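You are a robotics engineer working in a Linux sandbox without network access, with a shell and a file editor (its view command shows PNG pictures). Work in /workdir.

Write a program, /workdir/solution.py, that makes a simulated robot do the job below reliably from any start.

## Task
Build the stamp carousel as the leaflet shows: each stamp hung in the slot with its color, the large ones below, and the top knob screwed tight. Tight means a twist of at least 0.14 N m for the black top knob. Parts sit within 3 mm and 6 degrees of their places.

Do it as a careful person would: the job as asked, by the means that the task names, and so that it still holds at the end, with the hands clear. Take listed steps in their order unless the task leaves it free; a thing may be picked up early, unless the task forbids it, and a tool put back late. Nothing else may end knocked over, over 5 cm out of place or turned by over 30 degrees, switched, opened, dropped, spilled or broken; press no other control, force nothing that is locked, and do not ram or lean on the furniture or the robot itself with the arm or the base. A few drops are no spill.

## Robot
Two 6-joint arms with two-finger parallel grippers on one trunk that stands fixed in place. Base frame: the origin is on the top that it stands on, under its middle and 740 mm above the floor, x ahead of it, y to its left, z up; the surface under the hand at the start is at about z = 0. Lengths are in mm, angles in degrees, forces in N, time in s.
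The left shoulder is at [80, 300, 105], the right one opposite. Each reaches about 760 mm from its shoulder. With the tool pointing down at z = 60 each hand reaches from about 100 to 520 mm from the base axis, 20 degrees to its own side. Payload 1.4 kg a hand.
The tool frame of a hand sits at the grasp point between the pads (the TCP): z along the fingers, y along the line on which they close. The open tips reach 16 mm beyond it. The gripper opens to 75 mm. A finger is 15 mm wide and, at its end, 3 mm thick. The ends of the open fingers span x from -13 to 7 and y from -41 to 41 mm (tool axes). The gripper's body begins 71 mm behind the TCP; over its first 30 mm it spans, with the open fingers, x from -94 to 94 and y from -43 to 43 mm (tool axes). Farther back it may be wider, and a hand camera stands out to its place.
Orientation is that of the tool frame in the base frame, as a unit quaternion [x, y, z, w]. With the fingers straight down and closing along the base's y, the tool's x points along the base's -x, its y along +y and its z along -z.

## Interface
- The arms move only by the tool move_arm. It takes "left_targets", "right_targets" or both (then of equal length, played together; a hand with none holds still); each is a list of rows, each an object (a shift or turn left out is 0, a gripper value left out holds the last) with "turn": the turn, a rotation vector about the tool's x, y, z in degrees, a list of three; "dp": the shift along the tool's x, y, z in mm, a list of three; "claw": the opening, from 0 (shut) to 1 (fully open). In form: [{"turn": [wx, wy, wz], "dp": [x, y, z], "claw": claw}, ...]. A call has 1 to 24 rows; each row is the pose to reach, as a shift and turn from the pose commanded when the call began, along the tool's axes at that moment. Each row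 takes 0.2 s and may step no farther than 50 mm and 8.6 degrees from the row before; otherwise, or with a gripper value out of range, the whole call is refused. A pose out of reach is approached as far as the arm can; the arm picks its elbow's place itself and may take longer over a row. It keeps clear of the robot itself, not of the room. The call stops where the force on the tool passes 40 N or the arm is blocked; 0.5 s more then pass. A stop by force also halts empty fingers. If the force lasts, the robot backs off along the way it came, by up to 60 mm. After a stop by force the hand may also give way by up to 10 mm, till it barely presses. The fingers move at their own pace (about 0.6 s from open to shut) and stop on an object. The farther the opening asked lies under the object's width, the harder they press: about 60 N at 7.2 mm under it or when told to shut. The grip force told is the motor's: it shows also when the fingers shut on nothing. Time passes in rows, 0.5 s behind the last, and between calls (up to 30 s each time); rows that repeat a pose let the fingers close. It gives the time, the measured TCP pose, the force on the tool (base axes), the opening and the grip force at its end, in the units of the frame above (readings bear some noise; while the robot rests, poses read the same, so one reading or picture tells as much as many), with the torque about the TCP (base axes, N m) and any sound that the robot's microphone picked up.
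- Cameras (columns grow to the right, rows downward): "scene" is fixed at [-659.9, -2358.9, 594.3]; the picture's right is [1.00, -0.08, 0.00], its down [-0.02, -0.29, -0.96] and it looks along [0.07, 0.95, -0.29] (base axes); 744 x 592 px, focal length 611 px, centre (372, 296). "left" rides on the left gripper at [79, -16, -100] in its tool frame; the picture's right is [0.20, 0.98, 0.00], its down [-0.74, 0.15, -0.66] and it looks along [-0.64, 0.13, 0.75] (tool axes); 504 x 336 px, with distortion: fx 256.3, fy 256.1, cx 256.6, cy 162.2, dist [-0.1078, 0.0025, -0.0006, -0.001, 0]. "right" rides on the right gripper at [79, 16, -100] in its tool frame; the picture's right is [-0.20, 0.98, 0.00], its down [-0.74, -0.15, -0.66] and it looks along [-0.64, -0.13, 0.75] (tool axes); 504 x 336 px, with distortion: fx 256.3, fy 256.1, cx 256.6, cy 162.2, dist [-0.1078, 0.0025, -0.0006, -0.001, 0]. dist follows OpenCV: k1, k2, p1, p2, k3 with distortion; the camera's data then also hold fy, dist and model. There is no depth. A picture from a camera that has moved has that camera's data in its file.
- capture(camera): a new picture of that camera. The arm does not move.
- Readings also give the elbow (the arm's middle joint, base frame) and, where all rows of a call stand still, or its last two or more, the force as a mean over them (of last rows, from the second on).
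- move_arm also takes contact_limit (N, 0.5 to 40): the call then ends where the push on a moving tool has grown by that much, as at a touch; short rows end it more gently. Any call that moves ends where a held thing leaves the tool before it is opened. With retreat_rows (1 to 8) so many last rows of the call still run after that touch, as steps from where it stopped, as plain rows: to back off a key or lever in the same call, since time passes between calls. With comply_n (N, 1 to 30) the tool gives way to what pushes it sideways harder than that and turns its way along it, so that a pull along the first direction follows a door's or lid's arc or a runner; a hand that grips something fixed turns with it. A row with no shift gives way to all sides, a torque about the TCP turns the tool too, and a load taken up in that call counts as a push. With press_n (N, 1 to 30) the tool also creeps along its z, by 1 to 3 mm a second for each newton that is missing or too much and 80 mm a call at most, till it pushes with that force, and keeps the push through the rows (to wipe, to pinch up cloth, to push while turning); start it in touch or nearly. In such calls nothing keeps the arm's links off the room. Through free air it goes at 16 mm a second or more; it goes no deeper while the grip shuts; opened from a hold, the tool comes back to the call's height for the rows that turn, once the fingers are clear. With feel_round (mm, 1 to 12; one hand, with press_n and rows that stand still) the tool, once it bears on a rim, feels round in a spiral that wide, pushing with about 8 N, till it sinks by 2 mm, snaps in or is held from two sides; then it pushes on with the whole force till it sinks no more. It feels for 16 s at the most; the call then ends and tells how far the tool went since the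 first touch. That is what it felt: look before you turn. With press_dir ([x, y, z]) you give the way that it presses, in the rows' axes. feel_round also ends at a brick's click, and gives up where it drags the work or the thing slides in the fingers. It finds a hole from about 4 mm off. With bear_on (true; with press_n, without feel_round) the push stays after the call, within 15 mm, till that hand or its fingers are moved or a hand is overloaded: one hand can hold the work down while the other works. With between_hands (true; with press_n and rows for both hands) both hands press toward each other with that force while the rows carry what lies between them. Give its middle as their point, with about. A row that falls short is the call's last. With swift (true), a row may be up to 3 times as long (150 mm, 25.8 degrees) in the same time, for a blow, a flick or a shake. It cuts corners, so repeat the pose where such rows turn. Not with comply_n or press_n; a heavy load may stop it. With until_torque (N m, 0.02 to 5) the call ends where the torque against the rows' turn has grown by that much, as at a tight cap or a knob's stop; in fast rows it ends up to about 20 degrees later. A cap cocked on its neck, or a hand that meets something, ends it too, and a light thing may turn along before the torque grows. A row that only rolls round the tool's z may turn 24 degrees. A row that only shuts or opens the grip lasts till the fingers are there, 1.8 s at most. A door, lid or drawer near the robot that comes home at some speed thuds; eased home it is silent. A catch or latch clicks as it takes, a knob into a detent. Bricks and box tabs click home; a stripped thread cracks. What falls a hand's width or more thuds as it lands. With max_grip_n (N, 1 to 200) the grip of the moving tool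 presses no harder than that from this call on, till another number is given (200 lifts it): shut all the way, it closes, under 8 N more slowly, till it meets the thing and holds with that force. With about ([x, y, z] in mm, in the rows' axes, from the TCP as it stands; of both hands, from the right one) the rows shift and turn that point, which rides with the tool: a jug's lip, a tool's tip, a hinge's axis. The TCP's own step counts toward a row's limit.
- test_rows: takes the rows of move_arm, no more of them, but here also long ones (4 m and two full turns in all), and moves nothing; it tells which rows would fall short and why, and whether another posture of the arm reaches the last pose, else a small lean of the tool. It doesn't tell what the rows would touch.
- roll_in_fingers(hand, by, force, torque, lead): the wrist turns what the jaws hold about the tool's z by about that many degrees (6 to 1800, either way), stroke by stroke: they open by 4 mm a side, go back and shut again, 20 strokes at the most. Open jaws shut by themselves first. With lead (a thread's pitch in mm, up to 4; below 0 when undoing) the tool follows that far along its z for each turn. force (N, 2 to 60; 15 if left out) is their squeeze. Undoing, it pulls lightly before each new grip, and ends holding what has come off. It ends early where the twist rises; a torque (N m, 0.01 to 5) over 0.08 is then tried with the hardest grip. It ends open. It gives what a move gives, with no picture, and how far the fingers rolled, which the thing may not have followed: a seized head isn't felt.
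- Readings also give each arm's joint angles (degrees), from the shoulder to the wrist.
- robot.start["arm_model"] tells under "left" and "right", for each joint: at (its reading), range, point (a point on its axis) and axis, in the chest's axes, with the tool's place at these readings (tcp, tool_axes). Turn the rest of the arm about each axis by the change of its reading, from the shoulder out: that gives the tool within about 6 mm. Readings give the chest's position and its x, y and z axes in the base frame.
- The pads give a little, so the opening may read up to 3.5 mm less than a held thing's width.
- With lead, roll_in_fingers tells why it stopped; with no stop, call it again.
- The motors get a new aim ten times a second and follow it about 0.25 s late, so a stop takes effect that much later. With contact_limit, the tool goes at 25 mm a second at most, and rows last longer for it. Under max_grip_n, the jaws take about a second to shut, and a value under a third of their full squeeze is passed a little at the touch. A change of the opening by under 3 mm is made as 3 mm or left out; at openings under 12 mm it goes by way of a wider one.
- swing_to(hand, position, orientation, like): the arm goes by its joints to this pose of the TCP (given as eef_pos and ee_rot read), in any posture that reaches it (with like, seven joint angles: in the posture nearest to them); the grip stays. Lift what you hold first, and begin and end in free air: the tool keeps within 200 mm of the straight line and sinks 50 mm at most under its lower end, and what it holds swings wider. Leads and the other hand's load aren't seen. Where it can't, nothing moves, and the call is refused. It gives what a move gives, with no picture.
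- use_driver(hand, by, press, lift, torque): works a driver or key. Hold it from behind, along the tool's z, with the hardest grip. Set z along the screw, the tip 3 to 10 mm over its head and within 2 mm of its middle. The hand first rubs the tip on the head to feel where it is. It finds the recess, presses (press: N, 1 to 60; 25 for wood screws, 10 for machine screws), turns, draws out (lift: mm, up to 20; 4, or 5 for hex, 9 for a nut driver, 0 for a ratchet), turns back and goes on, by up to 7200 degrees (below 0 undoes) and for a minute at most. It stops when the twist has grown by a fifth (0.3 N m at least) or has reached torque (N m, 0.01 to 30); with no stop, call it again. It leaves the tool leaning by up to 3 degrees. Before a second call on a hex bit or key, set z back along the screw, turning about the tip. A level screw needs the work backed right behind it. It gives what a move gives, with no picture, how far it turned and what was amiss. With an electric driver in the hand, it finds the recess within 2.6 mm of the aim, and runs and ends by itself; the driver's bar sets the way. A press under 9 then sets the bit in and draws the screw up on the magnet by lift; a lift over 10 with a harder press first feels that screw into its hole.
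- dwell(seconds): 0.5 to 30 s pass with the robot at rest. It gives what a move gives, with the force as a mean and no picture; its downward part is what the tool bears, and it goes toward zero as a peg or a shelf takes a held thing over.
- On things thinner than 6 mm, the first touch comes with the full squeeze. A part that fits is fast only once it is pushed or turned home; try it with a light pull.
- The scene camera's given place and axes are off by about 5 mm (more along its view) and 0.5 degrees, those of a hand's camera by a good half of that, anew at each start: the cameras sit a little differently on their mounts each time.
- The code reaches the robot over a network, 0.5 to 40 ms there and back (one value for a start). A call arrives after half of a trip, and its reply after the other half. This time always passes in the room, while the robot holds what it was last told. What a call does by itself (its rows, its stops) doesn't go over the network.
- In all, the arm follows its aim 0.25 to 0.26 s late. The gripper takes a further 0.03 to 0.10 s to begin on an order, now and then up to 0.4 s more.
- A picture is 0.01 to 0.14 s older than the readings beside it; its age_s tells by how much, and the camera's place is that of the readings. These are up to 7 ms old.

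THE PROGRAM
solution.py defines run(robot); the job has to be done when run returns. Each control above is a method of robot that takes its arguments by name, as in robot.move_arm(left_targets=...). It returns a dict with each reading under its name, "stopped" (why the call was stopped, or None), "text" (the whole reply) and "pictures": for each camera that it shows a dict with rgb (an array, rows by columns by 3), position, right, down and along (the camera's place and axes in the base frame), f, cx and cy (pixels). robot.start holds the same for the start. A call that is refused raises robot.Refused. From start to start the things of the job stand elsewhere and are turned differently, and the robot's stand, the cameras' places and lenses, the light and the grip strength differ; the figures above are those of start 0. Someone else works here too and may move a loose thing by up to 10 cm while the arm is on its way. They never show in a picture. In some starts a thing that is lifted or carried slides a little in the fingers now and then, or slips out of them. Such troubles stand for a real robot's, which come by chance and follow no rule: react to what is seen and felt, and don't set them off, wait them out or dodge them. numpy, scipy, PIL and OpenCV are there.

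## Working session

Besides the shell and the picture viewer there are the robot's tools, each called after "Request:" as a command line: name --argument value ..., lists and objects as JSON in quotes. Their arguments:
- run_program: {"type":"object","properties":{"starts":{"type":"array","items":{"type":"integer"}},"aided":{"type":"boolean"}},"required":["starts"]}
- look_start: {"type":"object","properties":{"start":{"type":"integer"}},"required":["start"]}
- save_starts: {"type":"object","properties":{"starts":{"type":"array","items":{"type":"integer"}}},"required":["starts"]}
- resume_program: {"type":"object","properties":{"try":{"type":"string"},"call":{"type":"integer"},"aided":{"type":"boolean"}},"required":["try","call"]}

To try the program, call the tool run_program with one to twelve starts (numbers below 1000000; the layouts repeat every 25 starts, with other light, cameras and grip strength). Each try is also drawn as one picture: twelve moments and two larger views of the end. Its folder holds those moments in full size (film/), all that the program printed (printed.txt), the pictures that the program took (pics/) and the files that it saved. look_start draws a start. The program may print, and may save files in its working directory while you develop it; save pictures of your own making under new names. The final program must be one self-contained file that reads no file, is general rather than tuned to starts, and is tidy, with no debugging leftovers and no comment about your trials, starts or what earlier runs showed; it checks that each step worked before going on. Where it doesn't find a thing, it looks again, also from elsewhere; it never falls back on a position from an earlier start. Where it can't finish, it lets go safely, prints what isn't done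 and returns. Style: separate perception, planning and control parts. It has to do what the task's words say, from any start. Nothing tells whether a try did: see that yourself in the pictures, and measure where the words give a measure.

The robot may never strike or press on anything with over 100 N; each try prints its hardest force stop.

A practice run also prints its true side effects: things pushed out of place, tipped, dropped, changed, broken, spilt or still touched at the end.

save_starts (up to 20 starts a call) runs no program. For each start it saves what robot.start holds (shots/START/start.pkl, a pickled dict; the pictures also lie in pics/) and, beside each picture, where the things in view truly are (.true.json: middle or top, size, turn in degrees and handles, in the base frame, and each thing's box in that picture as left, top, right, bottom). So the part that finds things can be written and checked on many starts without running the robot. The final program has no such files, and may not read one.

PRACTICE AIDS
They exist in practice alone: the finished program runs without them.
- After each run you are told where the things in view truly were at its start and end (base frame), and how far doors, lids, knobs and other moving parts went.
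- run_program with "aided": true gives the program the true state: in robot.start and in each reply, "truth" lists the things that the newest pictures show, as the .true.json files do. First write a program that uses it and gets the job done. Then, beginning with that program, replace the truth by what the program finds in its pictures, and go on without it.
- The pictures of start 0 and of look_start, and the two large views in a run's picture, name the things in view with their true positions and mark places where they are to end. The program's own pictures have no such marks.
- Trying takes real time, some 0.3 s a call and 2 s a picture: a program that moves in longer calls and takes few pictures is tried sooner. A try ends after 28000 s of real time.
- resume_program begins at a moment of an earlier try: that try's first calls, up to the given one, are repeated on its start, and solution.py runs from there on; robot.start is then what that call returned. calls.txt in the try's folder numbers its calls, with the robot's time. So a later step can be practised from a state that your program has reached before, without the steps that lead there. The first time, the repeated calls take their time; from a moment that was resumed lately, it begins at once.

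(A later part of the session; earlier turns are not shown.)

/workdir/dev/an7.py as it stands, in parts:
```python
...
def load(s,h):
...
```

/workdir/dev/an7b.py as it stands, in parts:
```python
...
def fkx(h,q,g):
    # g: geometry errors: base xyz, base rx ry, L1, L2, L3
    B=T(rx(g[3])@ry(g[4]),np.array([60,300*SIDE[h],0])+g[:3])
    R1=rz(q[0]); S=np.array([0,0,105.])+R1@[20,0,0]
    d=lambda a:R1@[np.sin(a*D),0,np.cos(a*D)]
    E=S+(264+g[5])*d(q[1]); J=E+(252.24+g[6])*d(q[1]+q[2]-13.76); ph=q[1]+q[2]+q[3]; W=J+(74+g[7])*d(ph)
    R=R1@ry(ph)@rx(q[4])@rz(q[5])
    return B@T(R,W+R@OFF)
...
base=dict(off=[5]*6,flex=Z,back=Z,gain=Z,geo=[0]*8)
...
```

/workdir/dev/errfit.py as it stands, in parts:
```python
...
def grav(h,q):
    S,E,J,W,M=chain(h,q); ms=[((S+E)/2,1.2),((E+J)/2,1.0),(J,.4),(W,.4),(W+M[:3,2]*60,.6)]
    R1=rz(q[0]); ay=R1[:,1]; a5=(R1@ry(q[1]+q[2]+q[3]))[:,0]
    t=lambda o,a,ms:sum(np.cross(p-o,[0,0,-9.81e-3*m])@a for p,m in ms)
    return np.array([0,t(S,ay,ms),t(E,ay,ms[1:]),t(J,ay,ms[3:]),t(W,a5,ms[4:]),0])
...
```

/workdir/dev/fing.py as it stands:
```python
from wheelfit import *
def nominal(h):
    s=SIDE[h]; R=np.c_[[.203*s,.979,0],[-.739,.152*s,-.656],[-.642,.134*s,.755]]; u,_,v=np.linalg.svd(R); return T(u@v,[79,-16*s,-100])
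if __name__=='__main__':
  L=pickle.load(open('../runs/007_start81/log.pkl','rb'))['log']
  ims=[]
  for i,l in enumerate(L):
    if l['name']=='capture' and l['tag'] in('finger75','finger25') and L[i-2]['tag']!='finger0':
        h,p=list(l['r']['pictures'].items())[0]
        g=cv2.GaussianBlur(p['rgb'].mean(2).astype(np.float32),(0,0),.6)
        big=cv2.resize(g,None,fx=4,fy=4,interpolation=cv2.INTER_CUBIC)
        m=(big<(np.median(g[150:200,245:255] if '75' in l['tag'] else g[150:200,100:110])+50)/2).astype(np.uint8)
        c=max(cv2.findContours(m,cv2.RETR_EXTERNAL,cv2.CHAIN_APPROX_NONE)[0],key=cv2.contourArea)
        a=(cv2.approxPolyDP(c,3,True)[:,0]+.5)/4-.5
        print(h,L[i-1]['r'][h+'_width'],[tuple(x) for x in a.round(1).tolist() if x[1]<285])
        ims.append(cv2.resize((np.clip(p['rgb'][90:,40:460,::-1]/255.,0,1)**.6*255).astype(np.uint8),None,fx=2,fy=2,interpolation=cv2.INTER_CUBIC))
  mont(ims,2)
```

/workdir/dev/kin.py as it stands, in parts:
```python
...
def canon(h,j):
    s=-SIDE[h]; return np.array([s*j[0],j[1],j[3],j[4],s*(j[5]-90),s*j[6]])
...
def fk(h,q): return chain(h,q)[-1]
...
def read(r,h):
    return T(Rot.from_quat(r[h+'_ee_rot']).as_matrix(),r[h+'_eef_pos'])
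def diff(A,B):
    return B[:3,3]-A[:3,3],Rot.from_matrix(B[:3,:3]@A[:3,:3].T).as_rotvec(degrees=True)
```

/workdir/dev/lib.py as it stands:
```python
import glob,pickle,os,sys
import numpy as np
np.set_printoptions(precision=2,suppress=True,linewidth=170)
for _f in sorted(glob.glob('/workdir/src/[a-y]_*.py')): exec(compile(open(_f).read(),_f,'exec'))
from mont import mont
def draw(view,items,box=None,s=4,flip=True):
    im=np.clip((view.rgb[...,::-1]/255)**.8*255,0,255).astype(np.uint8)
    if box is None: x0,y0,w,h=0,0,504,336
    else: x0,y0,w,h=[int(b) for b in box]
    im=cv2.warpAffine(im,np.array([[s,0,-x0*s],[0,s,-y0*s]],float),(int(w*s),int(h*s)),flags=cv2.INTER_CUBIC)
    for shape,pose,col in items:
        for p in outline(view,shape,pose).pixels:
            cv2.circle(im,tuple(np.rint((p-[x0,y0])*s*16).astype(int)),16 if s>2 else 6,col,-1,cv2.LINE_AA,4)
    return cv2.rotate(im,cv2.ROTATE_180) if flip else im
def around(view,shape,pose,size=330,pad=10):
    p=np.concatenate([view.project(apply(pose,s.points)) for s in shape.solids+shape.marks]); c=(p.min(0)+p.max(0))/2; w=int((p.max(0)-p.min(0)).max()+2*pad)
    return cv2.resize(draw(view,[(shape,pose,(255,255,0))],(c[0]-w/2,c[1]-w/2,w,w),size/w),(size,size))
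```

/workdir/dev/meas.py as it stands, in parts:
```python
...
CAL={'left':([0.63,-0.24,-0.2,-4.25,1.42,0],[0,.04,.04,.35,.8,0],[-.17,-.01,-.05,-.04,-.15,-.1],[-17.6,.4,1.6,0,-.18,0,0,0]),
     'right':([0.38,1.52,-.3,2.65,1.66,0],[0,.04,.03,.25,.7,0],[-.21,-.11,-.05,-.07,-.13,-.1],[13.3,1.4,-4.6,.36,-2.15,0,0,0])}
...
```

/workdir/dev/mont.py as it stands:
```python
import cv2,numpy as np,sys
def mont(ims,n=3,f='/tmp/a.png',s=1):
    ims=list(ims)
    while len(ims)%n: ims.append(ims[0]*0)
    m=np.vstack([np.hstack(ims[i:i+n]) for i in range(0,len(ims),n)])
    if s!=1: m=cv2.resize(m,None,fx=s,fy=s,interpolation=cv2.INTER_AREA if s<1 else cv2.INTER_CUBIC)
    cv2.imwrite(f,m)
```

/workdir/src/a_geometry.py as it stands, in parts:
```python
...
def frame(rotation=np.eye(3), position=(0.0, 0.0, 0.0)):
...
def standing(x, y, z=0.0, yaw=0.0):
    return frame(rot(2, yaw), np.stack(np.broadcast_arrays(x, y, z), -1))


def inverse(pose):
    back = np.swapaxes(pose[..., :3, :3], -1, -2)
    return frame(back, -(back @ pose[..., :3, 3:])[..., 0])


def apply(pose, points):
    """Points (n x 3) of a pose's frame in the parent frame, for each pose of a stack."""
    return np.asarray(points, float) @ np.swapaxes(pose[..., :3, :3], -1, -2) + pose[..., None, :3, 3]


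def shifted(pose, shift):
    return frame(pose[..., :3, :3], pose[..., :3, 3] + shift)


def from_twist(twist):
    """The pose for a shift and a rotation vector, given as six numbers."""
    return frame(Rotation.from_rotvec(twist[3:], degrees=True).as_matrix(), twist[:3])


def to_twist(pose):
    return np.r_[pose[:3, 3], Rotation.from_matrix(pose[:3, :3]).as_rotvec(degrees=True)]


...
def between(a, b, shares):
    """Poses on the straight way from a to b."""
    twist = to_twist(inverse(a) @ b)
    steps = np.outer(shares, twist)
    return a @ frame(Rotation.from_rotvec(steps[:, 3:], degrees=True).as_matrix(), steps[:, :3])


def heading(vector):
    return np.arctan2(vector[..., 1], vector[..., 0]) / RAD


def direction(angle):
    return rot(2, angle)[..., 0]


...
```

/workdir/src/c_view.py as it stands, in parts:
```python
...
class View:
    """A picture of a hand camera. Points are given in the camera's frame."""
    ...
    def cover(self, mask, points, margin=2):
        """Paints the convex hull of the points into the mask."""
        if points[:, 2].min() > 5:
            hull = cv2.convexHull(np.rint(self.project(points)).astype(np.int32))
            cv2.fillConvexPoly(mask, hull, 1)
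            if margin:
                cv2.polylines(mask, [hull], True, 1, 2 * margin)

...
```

View /tmp/a.png

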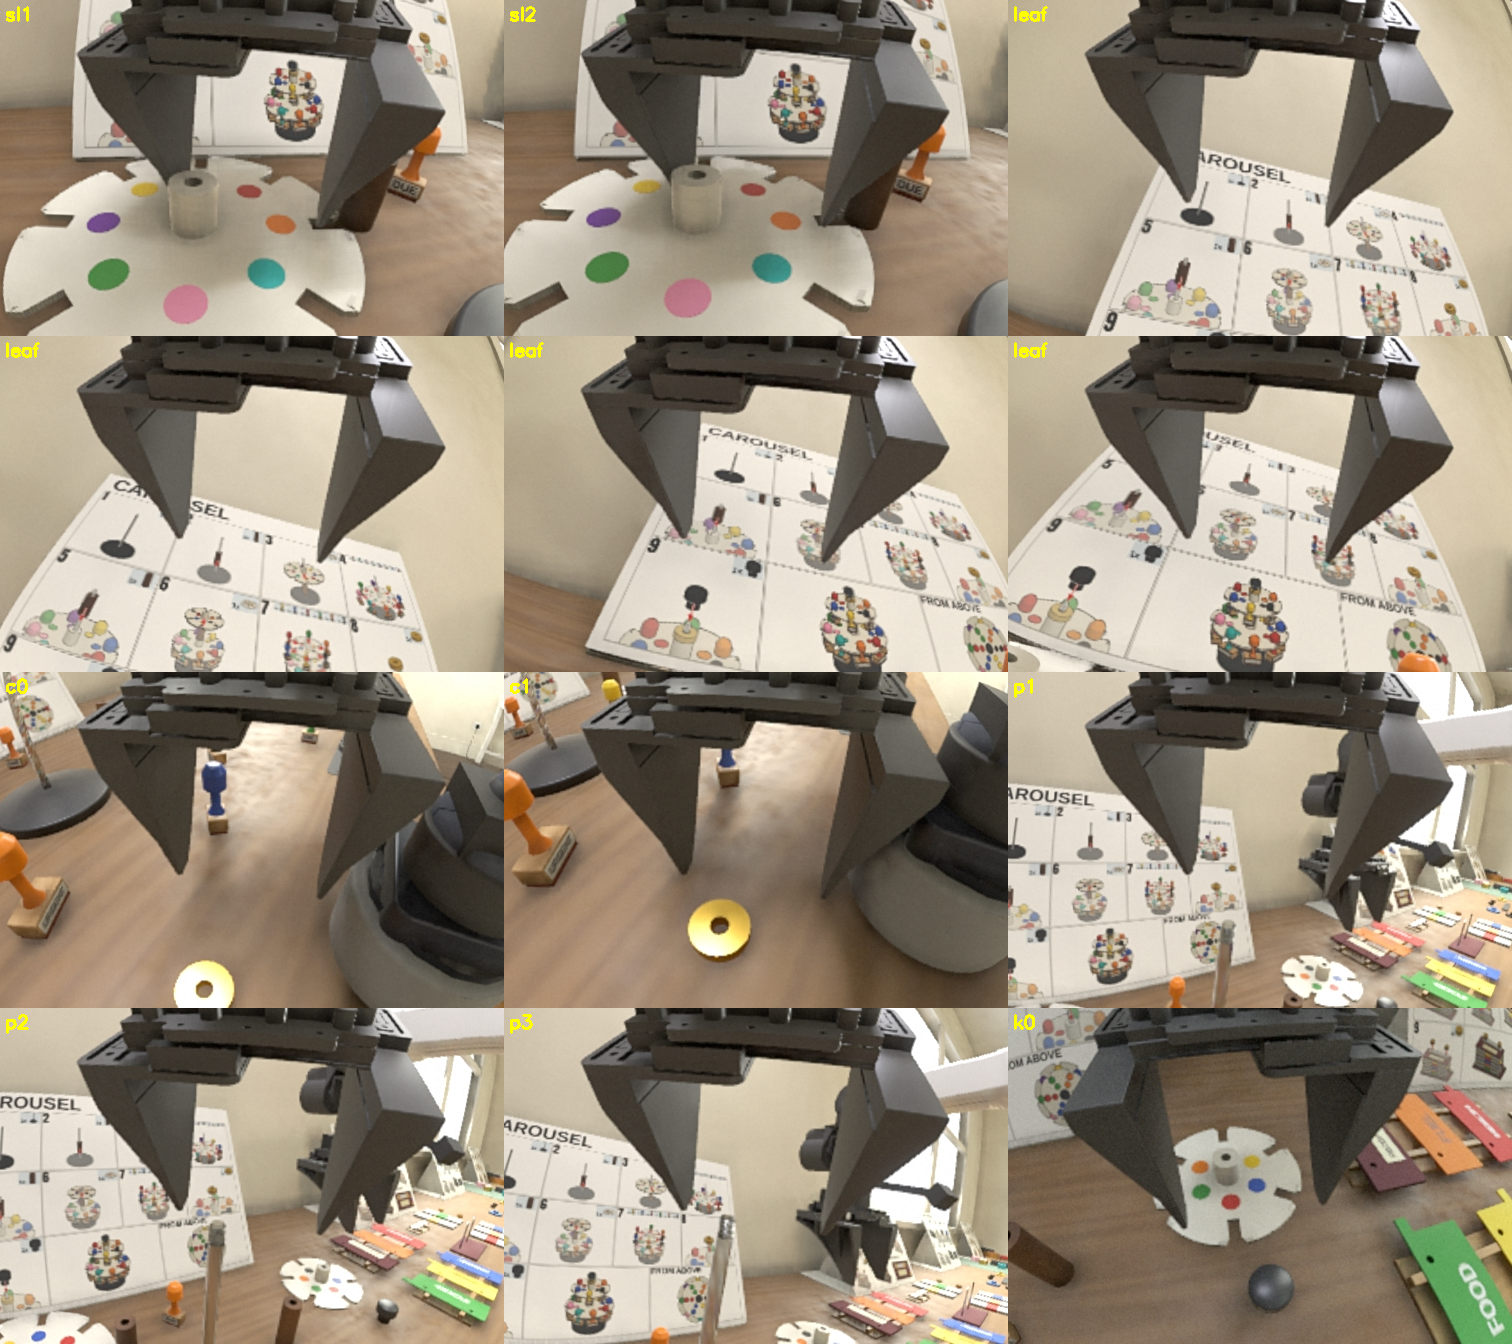

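```bash
cd /workdir/dev; cat > t2.py <<'E'
from an7 import *
np.set_printoptions(precision=2,suppress=True,linewidth=200)
L=pickle.load(open('../runs/007_start6/log.pkl','rb'))
print([k for k in L['log'][5]['r']]); print(L['log'][5]['r']['text'][:900])
r=[l for l in L['log'] if l['name']=='capture'][0]['r']; print({k:v for k,v in list(r['pictures'].values())[0].items() if k!='rgb'})
for s in (6,31,56,81):
    for h in SIDE:
        A=load(s,h); B=[a for a in A if a['tag']=='far']
        lag=np.array([a['cmd']-a['q'] for a in B]); sg=np.sign([a['cmd']-a['des']-[-.05,0,-.3,0,0,0] for a in B]); G=np.array([grav(h,a['q']) for a in B])
        o=[]
        for j in range(6):
            X=np.c_[sg[:,j],sg[:,j]*abs(G[:,j]),np.ones(len(B)),G[:,j]]; c=np.linalg.solve(X.T@X+.01*np.eye(4),X.T@lag[:,j])
            o.append(' '.join(f'{x:5.2f}' for x in c)+f' s{(X@c-lag[:,j]).std():.2f}')
        print(s,h[0],'|'.join(o))
print(G.mean(0),G.std(0))
# reading consistency
e=[canon('left',l['r']['left_joint angles'])-ik('left',read(l['r'],'left')) for l in L['log'] if 'left_eef_pos' in l['r']]
print(np.mean(e,0),np.std(e,0))
e=[diff(fk('left',canon('left',l['r']['left_joint angles'])),read(l['r'],'left')) for l in L['log'] if 'left_eef_pos' in l['r']]
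print(np.mean(e,0),np.std(e,0))
E
python t2.py
```

```text
['stopped', 'text', 'clock', 'left_eef_pos', 'left_ee_rot', 'left_wrist_force', 'left_mean force', 'left_wrist_torque', 'left_width', 'left_finger_force', 'left_joint angles', 'left_elbow', 'right_eef_pos', 'right_ee_rot', 'right_wrist_force', 'right_mean force', 'right_wrist_torque', 'right_width', 'right_finger_force', 'right_joint angles', 'right_elbow', "left joints allow a turn about the tool's z of", 'chest position', 'chest axes', 'head pan, tilt', 'truth', 'pictures']
clock: 6.6
left_eef_pos: [500.2, 330.0, 201.7]
left_ee_rot: [0.006, 0.866, 0.0, 0.499]
left_wrist_force: [3.9, -0.9, 2.1]
left_mean force: [5.54, -0.75, 2.51]
left_wrist_torque: [-0.02, 0.12, 0.05]
left_width: 49.9
left_finger_force: 0.1
left_joint angles: [-5.5, -3.5, 0.0, 109.2, 14.5, 84.9, -3.4]
left_elbow: [64.0, 300.0, 369.0]
right_eef_pos: [400.5, -292.4, 131.8]
right_ee_rot: [0.002, 1.0, 0.007, 0.001]
right_wrist_force: [-5.2, -0.6, -4.3]
right_mean force: [-4.98, -0.74, -3.36]
right_wrist_torque: [0.06, -0.14, 0.02]
right_width: 74.9
right_finger_force: 0.0
right_joint angles: [0.8, 25.5, 0.0, 71.7, 82.7, 89.2, 1.0]
right_elbow: [194.2, -298.0, 342.9]
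left joints allow a turn about the tool's z of: [110.0, -120.0]
chest position: [-0.1, 0.1, 105.1]
chest axes: [[1.0, 0.0, 0.0], [0.0, 1.0, 0.0], [0.0, 0.0, 1.0]]
head pan, tilt: [9.7, 59.4]
{'position': array([373.6, 315.2, 184.9]), 'right': array([-0.09,  0.98, -0.17]), 'down': array([-0.2 ,  0.15,  0.97]), 'along': array([0.98, 0.12, 0.18]), 'f': 256.3, 'cx': 256.6, 'cy': 162.2, 'fy': 256.1, 'dist': array([-0.11,  0.  , -0.  , -0.  ,  0.  ]), 'model': 'radial', 'age_s': 0.02}
6 l  0.49  0.00 -0.08  0.00 s0.16| 0.40  0.13  0.07 -0.06 s0.18| 0.05  0.21 -2.32  0.42 s0.27| 0.99  0.40 -0.10  0.16 s0.55| 1.12  0.83 -0.00 -0.92 s0.17| 0.89  0.00 -0.07  0.00 s0.20
6 r  0.40  0.00  0.03  0.00 s0.13| 0.37  0.16 -0.15 -0.02 s0.18| 0.87  0.06 -0.43  0.05 s0.26| 1.07  0.37  0.14 -0.64 s0.27| 0.89  0.49  0.04 -0.83 s0.14| 0.94  0.00  0.02  0.00 s0.18
31 l  0.49  0.00 -0.09  0.00 s0.22| 0.45  0.11 -0.04 -0.03 s0.20| 0.87  0.03 -1.55  0.30 s0.32| 0.90  0.44 -0.07 -0.21 s0.63| 1.19  0.01 -0.02 -0.94 s0.19| 0.87  0.00 -0.10  0.00 s0.27
31 r  0.41  0.00  0.01  0.00 s0.21| 0.27  0.16 -0.24 -0.00 s0.22| 0.65  0.09  0.48 -0.13 s0.35| 1.09  0.39  0.04 -0.19 s0.26| 0.96  0.28  0.03 -0.81 s0.18| 0.96  0.00  0.01  0.00 s0.23
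56 l  0.50  0.00  0.00  0.00 s0.15| 0.35  0.14 -0.16 -0.01 s0.19| 0.57  0.11  0.59 -0.17 s0.33| 1.05  0.18 -0.18  0.31 s0.49| 1.15  0.96  0.03 -0.21 s0.16| 0.90  0.00  0.01  0.00 s0.19
56 r  0.44  0.00 -0.03  0.00 s0.17| 0.34  0.15 -0.19 -0.02 s0.18| 0.05  0.22 -0.92  0.16 s0.25| 1.08  0.41  0.09 -0.36 s0.25| 0.85  1.12  0.02 -0.41 s0.18| 0.96  0.00 -0.02  0.00 s0.18
81 l  0.46  0.00 -0.01  0.00 s0.13| 0.44  0.12 -0.02 -0.03 s0.16| 0.42  0.14 -0.62  0.09 s0.30| 0.99  0.35 -0.20  0.21 s0.52| 1.15  0.93  0.01 -0.35 s0.16| 0.90  0.00 -0.03  0.00 s0.17
81 r  0.40  0.00 -0.02  0.00 s0.11| 0.40  0.14 -0.09 -0.03 s0.17| 0.44  0.14  0.06 -0.05 s0.23| 1.05  0.38  0.13 -0.41 s0.25| 0.86  0.98 -0.03 -0.39 s0.14| 0.97  0.00 -0.03  0.00 s0.19
[ 0.    4.16  4.87  0.38 -0.01  0.  ] [0.   2.23 0.21 0.2  0.12 0.  ]
[-0.01  0.01  0.01 -0.01  0.   -0.02] [0.05 0.05 0.06 0.06 0.07 0.06]
[[-0.02  0.06  0.1 ]
 [ 0.01 -0.01 -0.01]] [[0.16 0.2  0.22]
 [0.06 0.06 0.06]]
```

```bash
cd /workdir; cat > src/b_arm.py <<'E'


# ======================================================================================
# The arms. Joints are counted so that both arms are alike, each in the frame of its base.
# ======================================================================================

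SIDES = {"left": 1, "right": -1}
JOINT_LOW = np.array([-148.0, -88.0, 2.0, -88.0, -88.0, -118.0])
JOINT_HIGH = np.array([148.0, 118.0, 175.0, 88.0, 88.0, 118.0])
SHOULDER = np.array([20.0, 0.0, 105.0])
UPPER_ARM, FOREARM, FOREARM_BEND, WRIST = 264.0, 252.24, 13.76, 74.0
TOOL_OFFSET = np.array([44.0, 0.0, 166.3])
FULL_OPENING = 75.0


def arm_base(hand):
    return standing(60.0, 300.0 * SIDES[hand])


def links(joints):
    """The shoulder, elbow, forearm's end and wrist, and the pose of the tool."""
    q = np.moveaxis(np.asarray(joints, float), -1, 0)
    swivel = rot(2, q[0])
    palm = swivel @ rot(1, q[1] + q[2] + q[3])
    shoulder = swivel @ SHOULDER
    elbow = shoulder + (swivel @ rot(1, q[1]))[..., 2] * UPPER_ARM
    knuckle = elbow + (swivel @ rot(1, q[1] + q[2] - FOREARM_BEND))[..., 2] * FOREARM
    wrist = knuckle + palm[..., 2] * WRIST
    rotation = palm @ rot(0, q[4]) @ rot(2, q[5])
    return np.stack([shoulder, elbow, knuckle, wrist], -2), frame(rotation, wrist + rotation @ TOOL_OFFSET)


def solve_joints(pose):
    """The joints for a pose of the tool, elbow up; NaN where the arm is too short."""
    wrist = pose[..., :3, 3] - pose[..., :3, :3] @ TOOL_OFFSET
    swivel = heading(wrist)
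    turn = rot(2, -swivel) @ pose[..., :3, :3]
    pitch = np.arctan2(turn[..., 0, 2], turn[..., 2, 2]) / RAD % 360
    out = np.hypot(wrist[..., 0], wrist[..., 1]) - SHOULDER[0] - WRIST * np.sin(pitch * RAD)
    up = wrist[..., 2] - SHOULDER[2] - WRIST * np.cos(pitch * RAD)
    cosine = (out ** 2 + up ** 2 - UPPER_ARM ** 2 - FOREARM ** 2) / (2 * UPPER_ARM * FOREARM)
    bend = np.arccos(np.where(abs(cosine) < 1, cosine, np.nan))
    lift = (np.arctan2(out, up) - np.arctan2(FOREARM * np.sin(bend), UPPER_ARM + FOREARM * cosine)) / RAD
    elbow = bend / RAD + FOREARM_BEND
    sway = np.arcsin(np.clip(-turn[..., 1, 2], -1, 1)) / RAD
    roll = np.arctan2(turn[..., 1, 0], turn[..., 1, 1]) / RAD
    return np.stack([swivel, lift, elbow, pitch - lift - elbow, sway, roll], -1)


def joint_room(joints):
    """How far the joints are from their nearest limit; negative where there is no solution."""
    return np.nan_to_num(np.minimum(joints - JOINT_LOW, JOINT_HIGH - joints).min(-1), nan=-90)


def gravity_load(joints):
    """The torque in N m that the arm's own weight puts on each joint."""
    points, tool = links(joints)
    shoulder, elbow, knuckle, wrist = np.moveaxis(points, -2, 0)
    weights = [((shoulder + elbow) / 2, 1.2), ((elbow + knuckle) / 2, 1.0), (knuckle, 0.4), (wrist, 0.4),
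               (wrist + 60 * tool[..., :3, 2], 0.6)]
    pitch_axis = rot(2, joints[..., 0])[..., 1]
    sway_axis = np.cross(pitch_axis, wrist - knuckle) / WRIST
    load = np.zeros(joints.shape)
    for joint, pivot, axis, first in ((1, shoulder, pitch_axis, 0), (2, elbow, pitch_axis, 1),
                                      (3, knuckle, pitch_axis, 3), (4, wrist, sway_axis, 4)):
        moment = sum((centre - pivot) * mass for centre, mass in weights[first:]) * 9.81e-3
        load[..., joint] = moment[..., 0] * axis[..., 1] - moment[..., 1] * axis[..., 0]
    return load


def tool_pose(position, yaw, tilt):
    """The tool pointing down, then tilted toward the heading yaw; the jaws close level."""
    return frame(rot(2, yaw) @ rot(1, 180 - np.asarray(tilt, float)), position)


class ArmModel:
    """Where the tool and its camera truly are for given readings of the joints."""

    BASE, OFFSET, FLEX, PLAY, MOUNT = (slice(start, start + 6) for start in range(0, 30, 6))
    USUAL = np.r_[np.zeros(12), 0, 0.04, 0.04, 0.3, 0.75, 0, -0.18, -0.05, -0.05, -0.05, -0.14, -0.1, np.zeros(6)]
    SPREAD = np.r_[15, 10, 5, 1.5, 1.5, 0.01, 2, 2, 2, 4, 3, 3, 0.001, 0.03, 0.03, 0.3, 0.4, 0.001,
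                   0.08, 0.06, 0.06, 0.08, 0.08, 0.08, 2.5, 2.5, 2.5, 0.4, 0.4, 0.4]

    def __init__(self, hand, errors=None):
        side = SIDES[hand]
        self.hand = hand
        self.errors = self.USUAL.copy() if errors is None else errors
        axes = np.c_[[0.203 * side, 0.979, 0], [-0.739, 0.152 * side, -0.656], [-0.642, 0.134 * side, 0.755]]
        mount = frame(Rotation.from_matrix(axes).as_matrix(), [79, -16 * side, -100])
        self.base = arm_base(hand) @ from_twist(self.errors[self.BASE])
        self.mount = mount @ from_twist(self.errors[self.MOUNT])

    def _slip(self, joints, sense):
        errors = self.errors
        return errors[self.OFFSET] + errors[self.FLEX] * gravity_load(joints) + errors[self.PLAY] * sense

    def links(self, joints, sense=0.0):
        """sense is, for each joint, the way that its motor last pushed (-1 to 1)."""
        points, tool = links(joints + self._slip(joints, sense))
        return apply(self.base, points), self.base @ tool

    def tool(self, joints, sense=0.0):
        return self.links(joints, sense)[1]

    def camera(self, joints, sense=0.0):
        return self.tool(joints, sense) @ self.mount

    def joints(self, pose, sense=0.0):
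        true = solve_joints(inverse(self.base) @ pose)
        return true - self._slip(true - self.errors[self.OFFSET], sense)
E
git mv 2>/dev/null; mv src/b_parts.py src/c_parts.py; mv src/c_view.py src/d_view.py
cat > src/k_control.py <<'E'


# ======================================================================================
# Control: moving a soft arm precisely
# ======================================================================================

class Trouble(Exception):
    """A step did not work; the caller may try again."""


class Stopped(Trouble):
    """The robot ended a move before its last row."""


class Friction:
    """How far each joint trails its command, learned from the moves made."""

    USUAL = np.array([[0.45, 0.0, 0.0], [0.38, 0.14, -0.2], [0.45, 0.13, -0.25],
                      [1.05, 0.38, -0.05], [1.0, 0.8, 0.0], [0.92, 0.0, 0.0]])
    FIRMNESS = np.diag([2.0, 40.0, 3.0])

    def __init__(self):
        self.normal = np.tile(self.FIRMNESS, (6, 1, 1))
        self.moment = self.USUAL @ self.FIRMNESS
        self.terms = self.USUAL.copy()

    def band(self, joints):
        """The middle and half the width of the range of commands at which a joint stays put."""
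        return self.terms[:, 2], self.terms[:, 0] + self.terms[:, 1] * abs(gravity_load(joints))

    def learn(self, joints, lag, sense):
        middle, half = self.band(joints)
        causes = np.stack([sense, sense * abs(gravity_load(joints)), np.ones(6)], 1)
        causes *= ((sense != 0) & (abs(lag - middle - sense * half) < 0.7))[:, None]
        self.normal += causes[:, :, None] * causes[:, None]
        self.moment += causes * lag[:, None]
        self.terms = np.linalg.solve(self.normal, self.moment[..., None])[..., 0]


class Arm:
    """One arm: its readings, its model and the moves that it can make."""

    ROWS, ROW_SHIFT, ROW_TURN = 24, 48.0, 8.3

    def __init__(self, robot, hand):
        self.robot, self.hand = robot, hand
        self.model = ArmModel(hand)
        self.friction = Friction()
        self.claw = 1.0
        self._read(robot.start)
        self.command = self.joints.copy()

    def _read(self, reply):
        """Takes the joints from all that tells about them: their own readings and the tool's pose."""
        angles, side = reply[f"{self.hand}_joint angles"], -SIDES[self.hand]
        joints = np.array([side * angles[0], angles[1], angles[3], angles[4], side * (angles[5] - 90),
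                           side * angles[6]])
        told = frame(Rotation.from_quat(reply[f"{self.hand}_ee_rot"]).as_matrix(), reply[f"{self.hand}_eef_pos"])
        poses = arm_base(self.hand) @ links(joints + np.r_[np.zeros((1, 6)), 0.01 * np.eye(6)])[1]
        misses = np.array([to_twist(inverse(pose) @ told) for pose in poses])
        slope = (misses[0] - misses[1:]).T / 0.01
        step = np.linalg.solve(slope.T @ slope / 0.08 ** 2 + np.eye(6) / 0.05 ** 2, slope.T @ misses[0] / 0.08 ** 2)
        self.joints, self.told = joints + step, told
        self.opening = reply[f"{self.hand}_width"]
        self.reply = reply

    @property
    def strain(self):
        """Each joint's push as a share of its friction: beyond 1, something holds it back."""
        middle, half = self.friction.band(self.joints)
        return (self.command - self.joints - middle) / half

    @property
    def sense(self):
        return np.clip(1.2 * self.strain, -1, 1)

    @property
    def pose(self):
        return self.model.tool(self.joints, self.sense)

    def synchronize(self):
        """Makes the robot's commanded pose a known one, where the arm is."""
        self.command = np.clip(self.joints + self.friction.band(self.joints)[0], JOINT_LOW + 1, JOINT_HIGH - 1)
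        pose = arm_base(self.hand) @ links(self.command)[1]
        self._read(self.robot.swing_to(hand=self.hand, position=pose[:3, 3].tolist(),
                                       orientation=Rotation.from_matrix(pose[:3, :3]).as_quat().tolist()))

    def send(self, commands, **options):
        """Plays these joint commands, a row for each, and more where a step is too long for one."""
        commands = np.clip(commands, JOINT_LOW + 0.3, JOINT_HIGH - 0.3)
        rows = [self.command]
        for command in commands:
            shift, turn = gap(*links([rows[-1], command])[1])
            count = int(1.05 * max(shift / self.ROW_SHIFT, turn / self.ROW_TURN)) + 1
            rows.extend(np.linspace(rows[-1], command, count + 1)[1:])
        for first in range(1, len(rows), self.ROWS):
            batch = rows[first:first + self.ROWS]
            steps = [to_twist(step) for step in inverse(links(self.command)[1]) @ links(batch)[1]]
            targets = [{"dp": step[:3].tolist(), "turn": step[3:].tolist(), "claw": self.claw} for step in steps]
            reply = self.robot.move_arm(**{f"{self.hand}_targets": targets}, **options)
            self._read(reply)
            self.command = batch[-1]
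            if reply["stopped"] or any("out of reach" in key for key in reply):
                self.command = solve_joints(inverse(arm_base(self.hand)) @ self.told)
                raise Stopped(reply["stopped"] or "out of reach")

    def follow(self, path, free=True):
        """Leads the joints along the path, each command ahead of them by their friction."""
        path = np.asarray(path)
        moves = np.diff(path, axis=0, prepend=[self.joints])
        middle, half = self.friction.band(path)
        push, pushes = np.clip(self.strain, -1, 1), []
        for move in moves:
            push = np.where(abs(move) > 0.03, np.sign(move), push)
            pushes.append(push)
        travelled = path[-1] - path[max(len(path) - 4, 0)]
        self.send(path + middle + half * pushes)
        if free:
            self.friction.learn(self.joints, self.command - self.joints, push * (travelled * push > 0.7))

    def joints_for(self, poses):
        """The readings at which the tool is at these poses, when it comes there along them."""
        path = self.model.joints(poses)
        moves = np.diff(path, axis=0, prepend=[self.joints + self.model.errors[ArmModel.PLAY] * self.sense])
        path = self.model.joints(poses, np.clip(moves / 0.2, -1, 1))
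        if joint_room(path).min() < 0:
            raise Trouble("out of reach")
        return path

    def travel(self, joints):
        """Moves by the joints, slowing down at the end."""
        shift = gap(self.pose, self.model.tool(joints))[0]
        count = int(max(shift / 35, abs(joints - self.joints).max() / 6)) + 1
        shares = np.r_[np.arange(1, count), count - 0.4, count - 0.1, count] / count
        self.follow(self.joints + np.outer(shares, joints - self.joints))

    def slide(self, pose, step=10.0, free=True):
        """Moves the tool on a straight line, by step mm a row."""
        shift, turn = gap(self.pose, pose)
        count = int(max(shift, 2.5 * turn) / step) + 1
        self.follow(self.joints_for(between(self.pose, pose, np.arange(1, count + 1) / count)), free)

    def grip(self, opening, force=200):
        self.claw = float(np.clip(opening / FULL_OPENING, 0, 1))
        self.send([self.command], max_grip_n=force)
E
cd dev; sed -i 's/^F,MX=pickle.load(open(.fing.pkl.,.rb.))/F,MX=pickle.load(open("\/workdir\/dev\/fing.pkl","rb"))/' meas.py
cat > t3.py <<'E'
from meas import *
rng=np.random.default_rng(0)
for h in SIDES:
    q=rng.uniform([-50,0,50,-50,-50,-90],[50,60,120,80,50,90],(5,6))
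    print(abs(gravity_load(q)-[grav(h,x) for x in q]).max(),abs(arm_base(h)@links(q)[1]-[kin.fk(h,x) for x in q]).max(),abs(solve_joints(links(q)[1])-q).max())
    o,f,b,g=map(np.array,CAL[h]); e=np.r_[g[:5],0,o,f,b,np.zeros(6)]
    m=ArmModel(h,e); print(gap(m.tool(q[0]),fkx(h,q[0]+o+f*grav(h,q[0]),g)),abs(m.joints(m.tool(q,1),1)-q).max())
    print(gap(m.mount,nominal(h)))
E
python t3.py
```

```text
2.6645352591003757e-15 1.1368683772161603e-13 1.4210854715202004e-13
(np.float64(3.9484700634630496e-13), np.float64(1.6168204047607333e-14)) 0.003248244931398858
(np.float64(0.0), np.float64(1.288673452690778e-14))
1.7763568394002505e-15 1.1368683772161603e-13 4.263256414560601e-14
(np.float64(0.061400317030683174), np.float64(0.006754152612895183)) 0.0013401674990376478
(np.float64(0.0), np.float64(1.288673452690778e-14))
```

```bash
cd /workdir/dev; cat > t4.py <<'E'
from meas import *
T={}
for run in ('007_start6','005_start6','006_start6'):
    L=pickle.load(open(f'../runs/{run}/log.pkl','rb'))
    for r in [L['start']]+[l['r'] for l in L['log']]:
        for t in r.get('truth') or []: T.setdefault(t['name'],t)
for k,t in T.items(): print(k,t['centre'],t['size'],t['yaw'])
E
python t4.py; sed -n 1,40p ../runs/007_start6/printed.txt | cut -c1-400
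```

```text
long wooden sleeve [389.0, -147.0, 33.0] [22.0, 22.0, 65.0] -24.0
large stamp wheel [454.0, 260.0, 15.0] [175.0, 175.0, 30.0] -80.0
large red stamp [286.0, 144.0, 32.0] [38.0, 23.0, 64.0] 24.0
large blue stamp [277.0, 347.0, 32.0] [38.0, 23.0, 64.0] 88.0
large purple stamp [188.0, 199.0, 32.0] [38.0, 23.0, 64.0] 134.0
large green stamp [417.0, 412.0, 32.0] [38.0, 23.0, 64.0] 13.0
large pink stamp [180.0, 258.0, 32.0] [38.0, 23.0, 64.0] 84.0
large orange stamp [215.0, 81.0, 32.0] [38.0, 23.0, 64.0] -63.0
short wooden sleeve [460.0, 92.0, 23.0] [22.0, 22.0, 45.0] 71.0
small stamp wheel [454.0, -294.0, 15.0] [139.0, 140.0, 30.0] -5.0
small black stamp [226.0, -165.0, 29.0] [25.0, 19.0, 58.0] 141.0
small orange stamp [486.0, -47.0, 29.0] [25.0, 19.0, 58.0] -144.0
small green stamp [140.0, -298.0, 29.0] [25.0, 19.0, 58.0] -172.0
small red stamp [279.0, -108.0, 29.0] [25.0, 19.0, 58.0] 112.0
small blue stamp [159.0, -49.0, 29.0] [25.0, 19.0, 58.0] -54.0
small yellow stamp [340.0, -104.0, 29.0] [25.0, 19.0, 58.0] -54.0
large yellow stamp [214.0, 419.0, 32.0] [38.0, 23.0, 64.0] -128.0
large teal stamp [152.0, 417.0, 32.0] [38.0, 23.0, 64.0] -136.0
22.3 21.2
125.15169429779053
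19.7 21.0
275.4625496864319
```

View /workdir/shots/6/pics/000_scene.png

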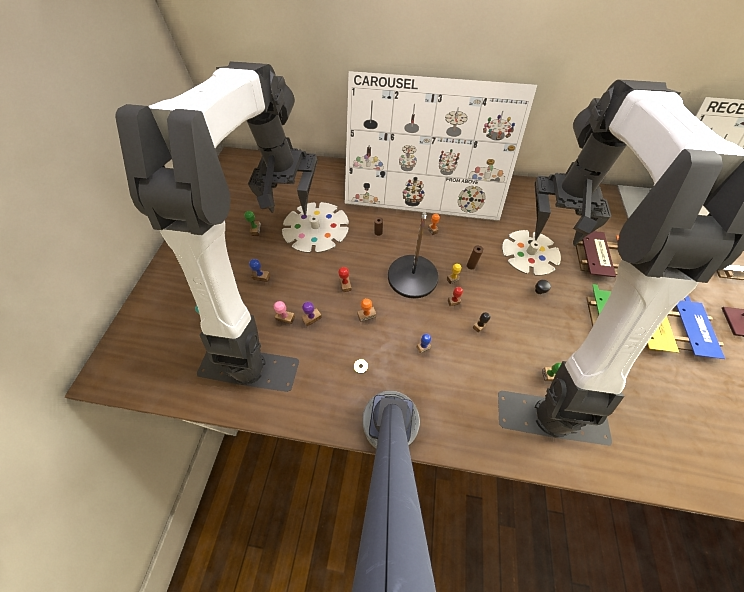

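```bash
cd /workdir/dev; cat > rec.py <<'E'
import sys,os,pickle,time
sys.path.insert(0,'/workdir/dev')
from lib import *
class Rec:
    """logs every call"""
    def __init__(s,robot): s._r=robot; s.start=robot.start; s.Refused=robot.Refused; s.log=[]; s.tag=None; s.truth={}; s._see(robot.start)
    def _see(s,r):
        for t in r.get('truth') or []: s.truth[t['name']]=t
    def __getattr__(s,n):
        def f(**k):
            r=getattr(s._r,n)(**k); s._see(r); s.log.append(dict(name=n,args=k,r=r,tag=s.tag))
            if r.get('sound') or any('sound' in x or 'heard' in x for x in r): print('SOUND',{x:r[x] for x in r if 'sound' in x or 'heard' in x})
            return r
        return f
    def save(s,**k): pickle.dump(dict(log=s.log,**k),open('log.pkl','wb'))
CAL={'left':([0.63,-0.24,-0.2,-4.25,1.42,0],[0,.04,.04,.35,.8,0],[-.17,-.01,-.05,-.04,-.15,-.1],[-17.6,.4,1.6,0,-.18,0]),
     'right':([0.38,1.52,-.3,2.65,1.66,0],[0,.04,.03,.25,.7,0],[-.21,-.11,-.05,-.07,-.13,-.1],[13.3,1.4,-4.6,.36,-2.15,0])}
FING,MX=pickle.load(open('/workdir/dev/fing.pkl','rb'))
def calmodel(h,s=6):
    o,f,b,g=CAL[h]; x=MX[(s,h)]; return ArmModel(h,np.r_[g,o,f,b,x[3:],x[:3]])
def snap(arm,tag=None):
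    p=arm.robot.capture(camera=arm.hand)['pictures'][arm.hand]; v=View(p); v.pose=arm.pose@arm.model.mount; v.tool=arm.pose; v.tag=tag; v.h=arm.hand; v.joints=arm.joints; v.sense=arm.sense
    for f,sg in zip(FING,(-1,1)): v.cover(v.hidden,apply(inverse(arm.model.mount),(f+[0,sg*arm.opening/2,0])*[1,SIDES[arm.hand],1]))
    v.hidden[255:,60:440]=1; v.truth=dict(arm.robot.truth)
    return v
def pack(V): return [{**v.__dict__,'rgb':v.rgb.astype(np.uint8)} for v in V]
def unpack(D):
    out=[]
    for d in D:
        v=View.__new__(View); v.__dict__.update(d); v.rgb=v.rgb.astype(np.float32); out.append(v)
    return out
def err(arm,M): return np.r_[arm.pose[:3,3]-M[:3,3],gap(arm.pose,M)[1]]
def go(arm,M): 
    q=arm.model.joints(M); assert joint_room(q)>1,(q,M[:3,3]); arm.travel(q)
E
cat > ../solution.py <<'E'
import sys
sys.path.insert(0,'/workdir/dev')
from rec import *
def run(robot):
    R=Rec(robot); V=[]; A={h:Arm(R,h) for h in SIDES}
    for h,a in A.items(): a.model=calmodel(h); a.synchronize()
    def look(a,tag,c,yaw,tilt,back,z,via=None):
        M=tool_pose(np.r_[np.array(c)-back*direction(yaw)[:2],z],yaw,tilt)
        if joint_room(a.model.joints(M))<2: print('skip',tag,yaw,tilt,z); return
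        if via: 
            U=M.copy(); U[2,3]=via; C=a.pose.copy(); C[2,3]=max(via,C[2,3]); go(a,C); go(a,U); a.slide(M)
        else: go(a,M)
        V.append(snap(a,tag))
    try:
        a=A['right']; F=(341,-12)
        go(a,tool_pose([380,-300,150],0,20))
        for yaw,tilt,back,z in [(0,25,30,70),(0,45,30,50),(-40,35,25,55),(40,30,25,70),(0,5,0,55)]: look(a,'knob',(353,-307),yaw,tilt,back,z,120)
        for yaw,tilt,back,z in [(0,10,20,60),(30,25,20,70),(-40,10,0,60),(0,-15,-20,80)]: look(a,'swheel',(454,-294),yaw,tilt,back,z,120)
        for yaw,tilt,back,z in [(25,10,5,80),(50,30,25,90),(80,30,25,80)]: look(a,'lsleeve',(389,-147),yaw,tilt,back,z,130)
        for yaw,tilt,back,z in [(20,10,0,75),(70,30,20,75),(100,20,20,65)]: look(a,'sblack',(226,-165),yaw,tilt,back,z,130)
        go(a,tool_pose([230,-165,150],45,20))
        for yaw,tilt,back,z in [(45,0,110,110),(80,5,100,120),(10,5,100,120),(45,20,60,170),(45,30,50,230),(80,30,30,240),(10,30,30,240),(45,45,25,230),(45,45,0,250)]: look(a,'foot',F,yaw,tilt,back,z)
        rng=np.random.default_rng(0)
        for k in range(8):
            M=tool_pose(np.r_[F,260]+rng.uniform(-8,8,3),45+rng.uniform(-20,20),45)
            a.slide(shifted(M,[0,0,25])); e0=err(a,shifted(M,[0,0,25])); a.slide(M,5); o=[e0,err(a,M)]
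            for j in range(3): a.slide(M); o.append(err(a,M))
            print(*o)
        print(a.friction.terms.T)
        go(a,tool_pose([260,-120,250],45,40)); go(a,tool_pose([350,-330,170],0,20))
        a=A['left']
        go(a,tool_pose([380,300,150],0,20))
        for yaw,tilt,back,z in [(-30,10,0,60),(-50,30,25,70),(-70,35,25,60)]: look(a,'ssleeve',(460,92),yaw,tilt,back,z,130)
        for yaw,tilt,back,z in [(-60,0,0,50),(-90,15,10,40)]: look(a,'collar',(104,68),yaw,tilt,back,z,130)
        go(a,tool_pose([104,90,140],-80,15));go(a,tool_pose([250,100,150],-50,15))
        for yaw,tilt,back,z in [(-48,0,110,110),(-85,5,100,120),(-10,5,100,120),(-48,20,60,170),(-48,30,50,230),(-80,30,30,240),(-10,30,30,240),(-48,45,25,230),(-48,45,0,250)]: look(a,'foot',F,yaw,tilt,back,z)
    finally: R.save(V=pack(V))
E
cd /workdir; python -c "import solution"
```

```text
(no output)
```

Request:
run_program --starts '[6]' --aided true

```text
start 6: the program crashed; ended at 163 s after 122 calls; force stops 0; side effects: none; picture: runs/008_start6/film.png
truly, at the start (base frame, mm): long wooden sleeve middle [389.0, -147.0, 33.0], turned -24.0 degrees; large stamp wheel middle [454.0, 260.0, 15.0], turned -80.0 degrees; large red stamp middle [286.0, 144.0, 32.0], turned 24.0 degrees; large blue stamp middle [277.0, 347.0, 32.0], turned 88.0 degrees; large purple stamp middle [188.0, 199.0, 32.0], turned 134.0 degrees; large green stamp middle [417.0, 412.0, 32.0], turned 13.0 degrees; large pink stamp middle [180.0, 258.0, 32.0], turned 84.0 degrees; large orange stamp middle [215.0, 81.0, 32.0], turned -63.0 degrees; short wooden sleeve middle [460.0, 92.0, 23.0], turned 71.0 degrees; small stamp wheel middle [454.0, -294.0, 15.0], turned -5.0 degrees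; small black stamp middle [226.0, -165.0, 29.0], turned 141.0 degrees; small orange stamp middle [486.0, -47.0, 29.0], turned -144.0 degrees; small green stamp middle [140.0, -298.0, 29.0], turned -172.0 degrees; small red stamp middle [279.0, -108.0, 29.0], turned 112.0 degrees; small blue stamp middle [159.0, -49.0, 29.0], turned -54.0 degrees; small yellow stamp middle [340.0, -104.0, 29.0], turned -54.0 degrees
truly, at the end (base frame, mm): long wooden sleeve middle [389.0, -147.0, 33.0], turned -24.0 degrees; large stamp wheel middle [454.0, 260.0, 15.0], turned -80.0 degrees; large red stamp middle [286.0, 144.0, 32.0], turned 24.0 degrees; large blue stamp middle [277.0, 347.0, 32.0], turned 88.0 degrees; large yellow stamp middle [214.0, 419.0, 32.0], turned -128.0 degrees; large purple stamp middle [188.0, 199.0, 32.0], turned 134.0 degrees; large green stamp middle [417.0, 412.0, 32.0], turned 13.0 degrees; large pink stamp middle [180.0, 258.0, 32.0], turned 84.0 degrees; large orange stamp middle [215.0, 81.0, 32.0], turned -63.0 degrees; short wooden sleeve middle [460.0, 92.0, 23.0], turned 71.0 degrees; small stamp wheel middle [454.0, -294.0, 15.0], turned -5.0 degrees; small black stamp middle [226.0, -165.0, 29.0], turned 141.0 degrees; small orange stamp middle [486.0, -47.0, 29.0], turned -144.0 degrees; small green stamp middle [140.0, -298.0, 29.0], turned -172.0 degrees; small red stamp middle [279.0, -108.0, 29.0], turned 112.0 degrees; small blue stamp middle [159.0, -49.0, 29.0], turned -54.0 degrees
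skip swheel 0 -15 80
[-0.41  1.02  1.98  0.73] [0.5  0.14 0.55 0.56] [ 0.71  0.7  -0.62  0.43] [0.39 0.2  0.98 0.27] [-0.13 -1.31 -0.32  0.39]
[ 1.6  -0.91  0.57  0.81] [ 0.56  0.22 -0.29  0.42] [ 1.11 -0.49  0.57  0.38] [-0.22 -1.25  2.05  0.25] [ 0.8  -0.51  0.29  0.18]
[-1.48  1.6  -0.23  0.85] [ 0.19 -0.19 -1.3   0.58] [-0.57  0.44 -0.01  0.25] [-1.08 -0.59 -0.78  0.47] [-0.14 -0.29 -0.47  0.17]
[ 2.38  0.82 -3.57  0.51] [ 1.12 -1.29  0.2   0.47] [-1.62 -0.03 -0.1   0.62] [ 0.62 -0.17  1.22  0.38] [-0.61  0.07  0.51  0.33]
[ 1.16 -0.86  0.61  0.7 ] [ 1.59  0.01 -0.17  0.2 ] [-0.09  0.44 -0.62  0.19] [-0.81 -1.41 -0.7   0.37] [ 0.49 -0.3   1.24  0.33]
[ 1.29 -0.11 -3.05  0.22] [ 0.85 -0.62 -0.58  0.72] [-0.48  0.18  0.    0.4 ] [-0.93  0.42 -0.15  0.4 ] [-0.55 -0.51 -1.67  0.29]
[1.55 0.4  0.24 1.03] [-0.56  0.1   1.34  0.46] [0.5  0.06 0.31 0.31] [ 0.12  0.08 -0.57  0.19] [-0.18  0.21 -0.    0.11]
[-2.25  1.46 -1.21  0.65] [-0.25  0.33  0.42  0.53] [-0.31 -0.53  1.4   0.23] [ 0.8  -0.28  1.15  0.36] [-1.07  1.83  0.05  0.32]
[[ 0.37  0.42  0.46  1.28  1.08  1.13]
 [ 0.    0.15  0.14  0.4   0.8   0.  ]
 [ 0.06 -0.07 -0.32 -0.02  0.1   0.06]]
Traceback (most recent call last):
  File "solution.py", line 33, in run
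    for yaw,tilt,back,z in [(-30,10,0,60),(-50,30,25,70),(-70,35,25,60)]: look(a,'ssleeve',(460,92),yaw,tilt,back,z,130)
                                                                          ~~~~^^^^^^^^^^^^^^^^^^^^^^^^^^^^^^^^^^^^^^^^^^
  File "solution.py", line 11, in look
    U=M.copy(); U[2,3]=via; C=a.pose.copy(); C[2,3]=max(via,C[2,3]); go(a,C); go(a,U); a.slide(M)
                                                                              ~~^^^^^
  File "/workdir/dev/rec.py", line 34, in go
    q=arm.model.joints(M); assert joint_room(q)>1,(q,M[:3,3]); arm.travel(q)
                                  ^^^^^^^^^^^^^^^
AssertionError: (array([-27.21,    nan,    nan,    nan,    nan,   3.36]), array([460.,  92., 130.]))
```

```bash
cd /workdir; cat > solution.py <<'E'
import sys
sys.path.insert(0,'/workdir/dev')
from rec import *
def run(robot):
    R=Rec(robot); V=[]; A={h:Arm(R,h) for h in SIDES}; D={}
    for h,a in A.items(): a.model=calmodel(h); a.synchronize()
    def look(a,tag,c,yaw,tilt,back,z,via=None):
        M=tool_pose(np.r_[np.array(c)-back*direction(yaw)[:2],z],yaw,tilt)
        if joint_room(a.model.joints(M))<2: print('skip',tag,yaw,tilt,z); return
        if via: 
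            U=M.copy(); U[2,3]=via; C=a.pose.copy(); C[2,3]=max(via,C[2,3]); go(a,C); go(a,U); a.slide(M)
        else: go(a,M)
        V.append(snap(a,tag))
    try:
        a=A['left']; F=(341,-12)
        go(a,tool_pose([380,300,150],0,20))
        for yaw,tilt,back,z in [(-30,20,10,60),(-50,30,25,70),(-70,35,25,60)]: look(a,'ssleeve',(460,92),yaw,tilt,back,z,130)
        for yaw,tilt,back,z in [(-60,0,0,50),(-90,15,10,40)]: look(a,'collar',(104,68),yaw,tilt,back,z,130)
        go(a,tool_pose([104,90,140],-80,15));go(a,tool_pose([250,100,150],-50,15))
        for yaw,tilt,back,z in [(-48,0,110,110),(-85,5,100,120),(-10,5,100,120),(-48,20,60,170),(-48,30,50,230),(-80,30,30,240),(-10,30,30,240),(-48,45,25,230),(-48,45,0,250)]: look(a,'foot',F,yaw,tilt,back,z)
        go(a,tool_pose([341,0,290],-48,45))
        o=[]
        c=a.command.copy()
        for d in [.5]*5+[.1]*12+[-.25]*4+[-.1]*26+[.3]*12:
            c=c+d*np.array([1,1,-1,1,1,1]); a.send([c]); o.append(np.r_[a.command,a.joints])
        D['ramp']=np.array(o); o=[]
        rng=np.random.default_rng(0)
        for k in range(10):
            M=tool_pose(np.r_[F,280]+rng.uniform(-8,8,3),-48+rng.uniform(-20,20),45)
            a.slide(M,5); e=[err(a,M)]; q=a.model.joints(M); mid,half=a.friction.band(q)
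            n=12 if k%2 else 6; rep=2 if k%2 else 4
            a.send(np.repeat([q+mid+(-1)**i*(half+.5-i*(1.0/n)) for i in range(n)],rep,0).tolist()[:-1]+[q+mid]); e.append(err(a,M)); print(*e,a.joints-q)
    finally: R.save(V=pack(V),D=D)
E
python -c "import solution"
```

```text
(no output)
```

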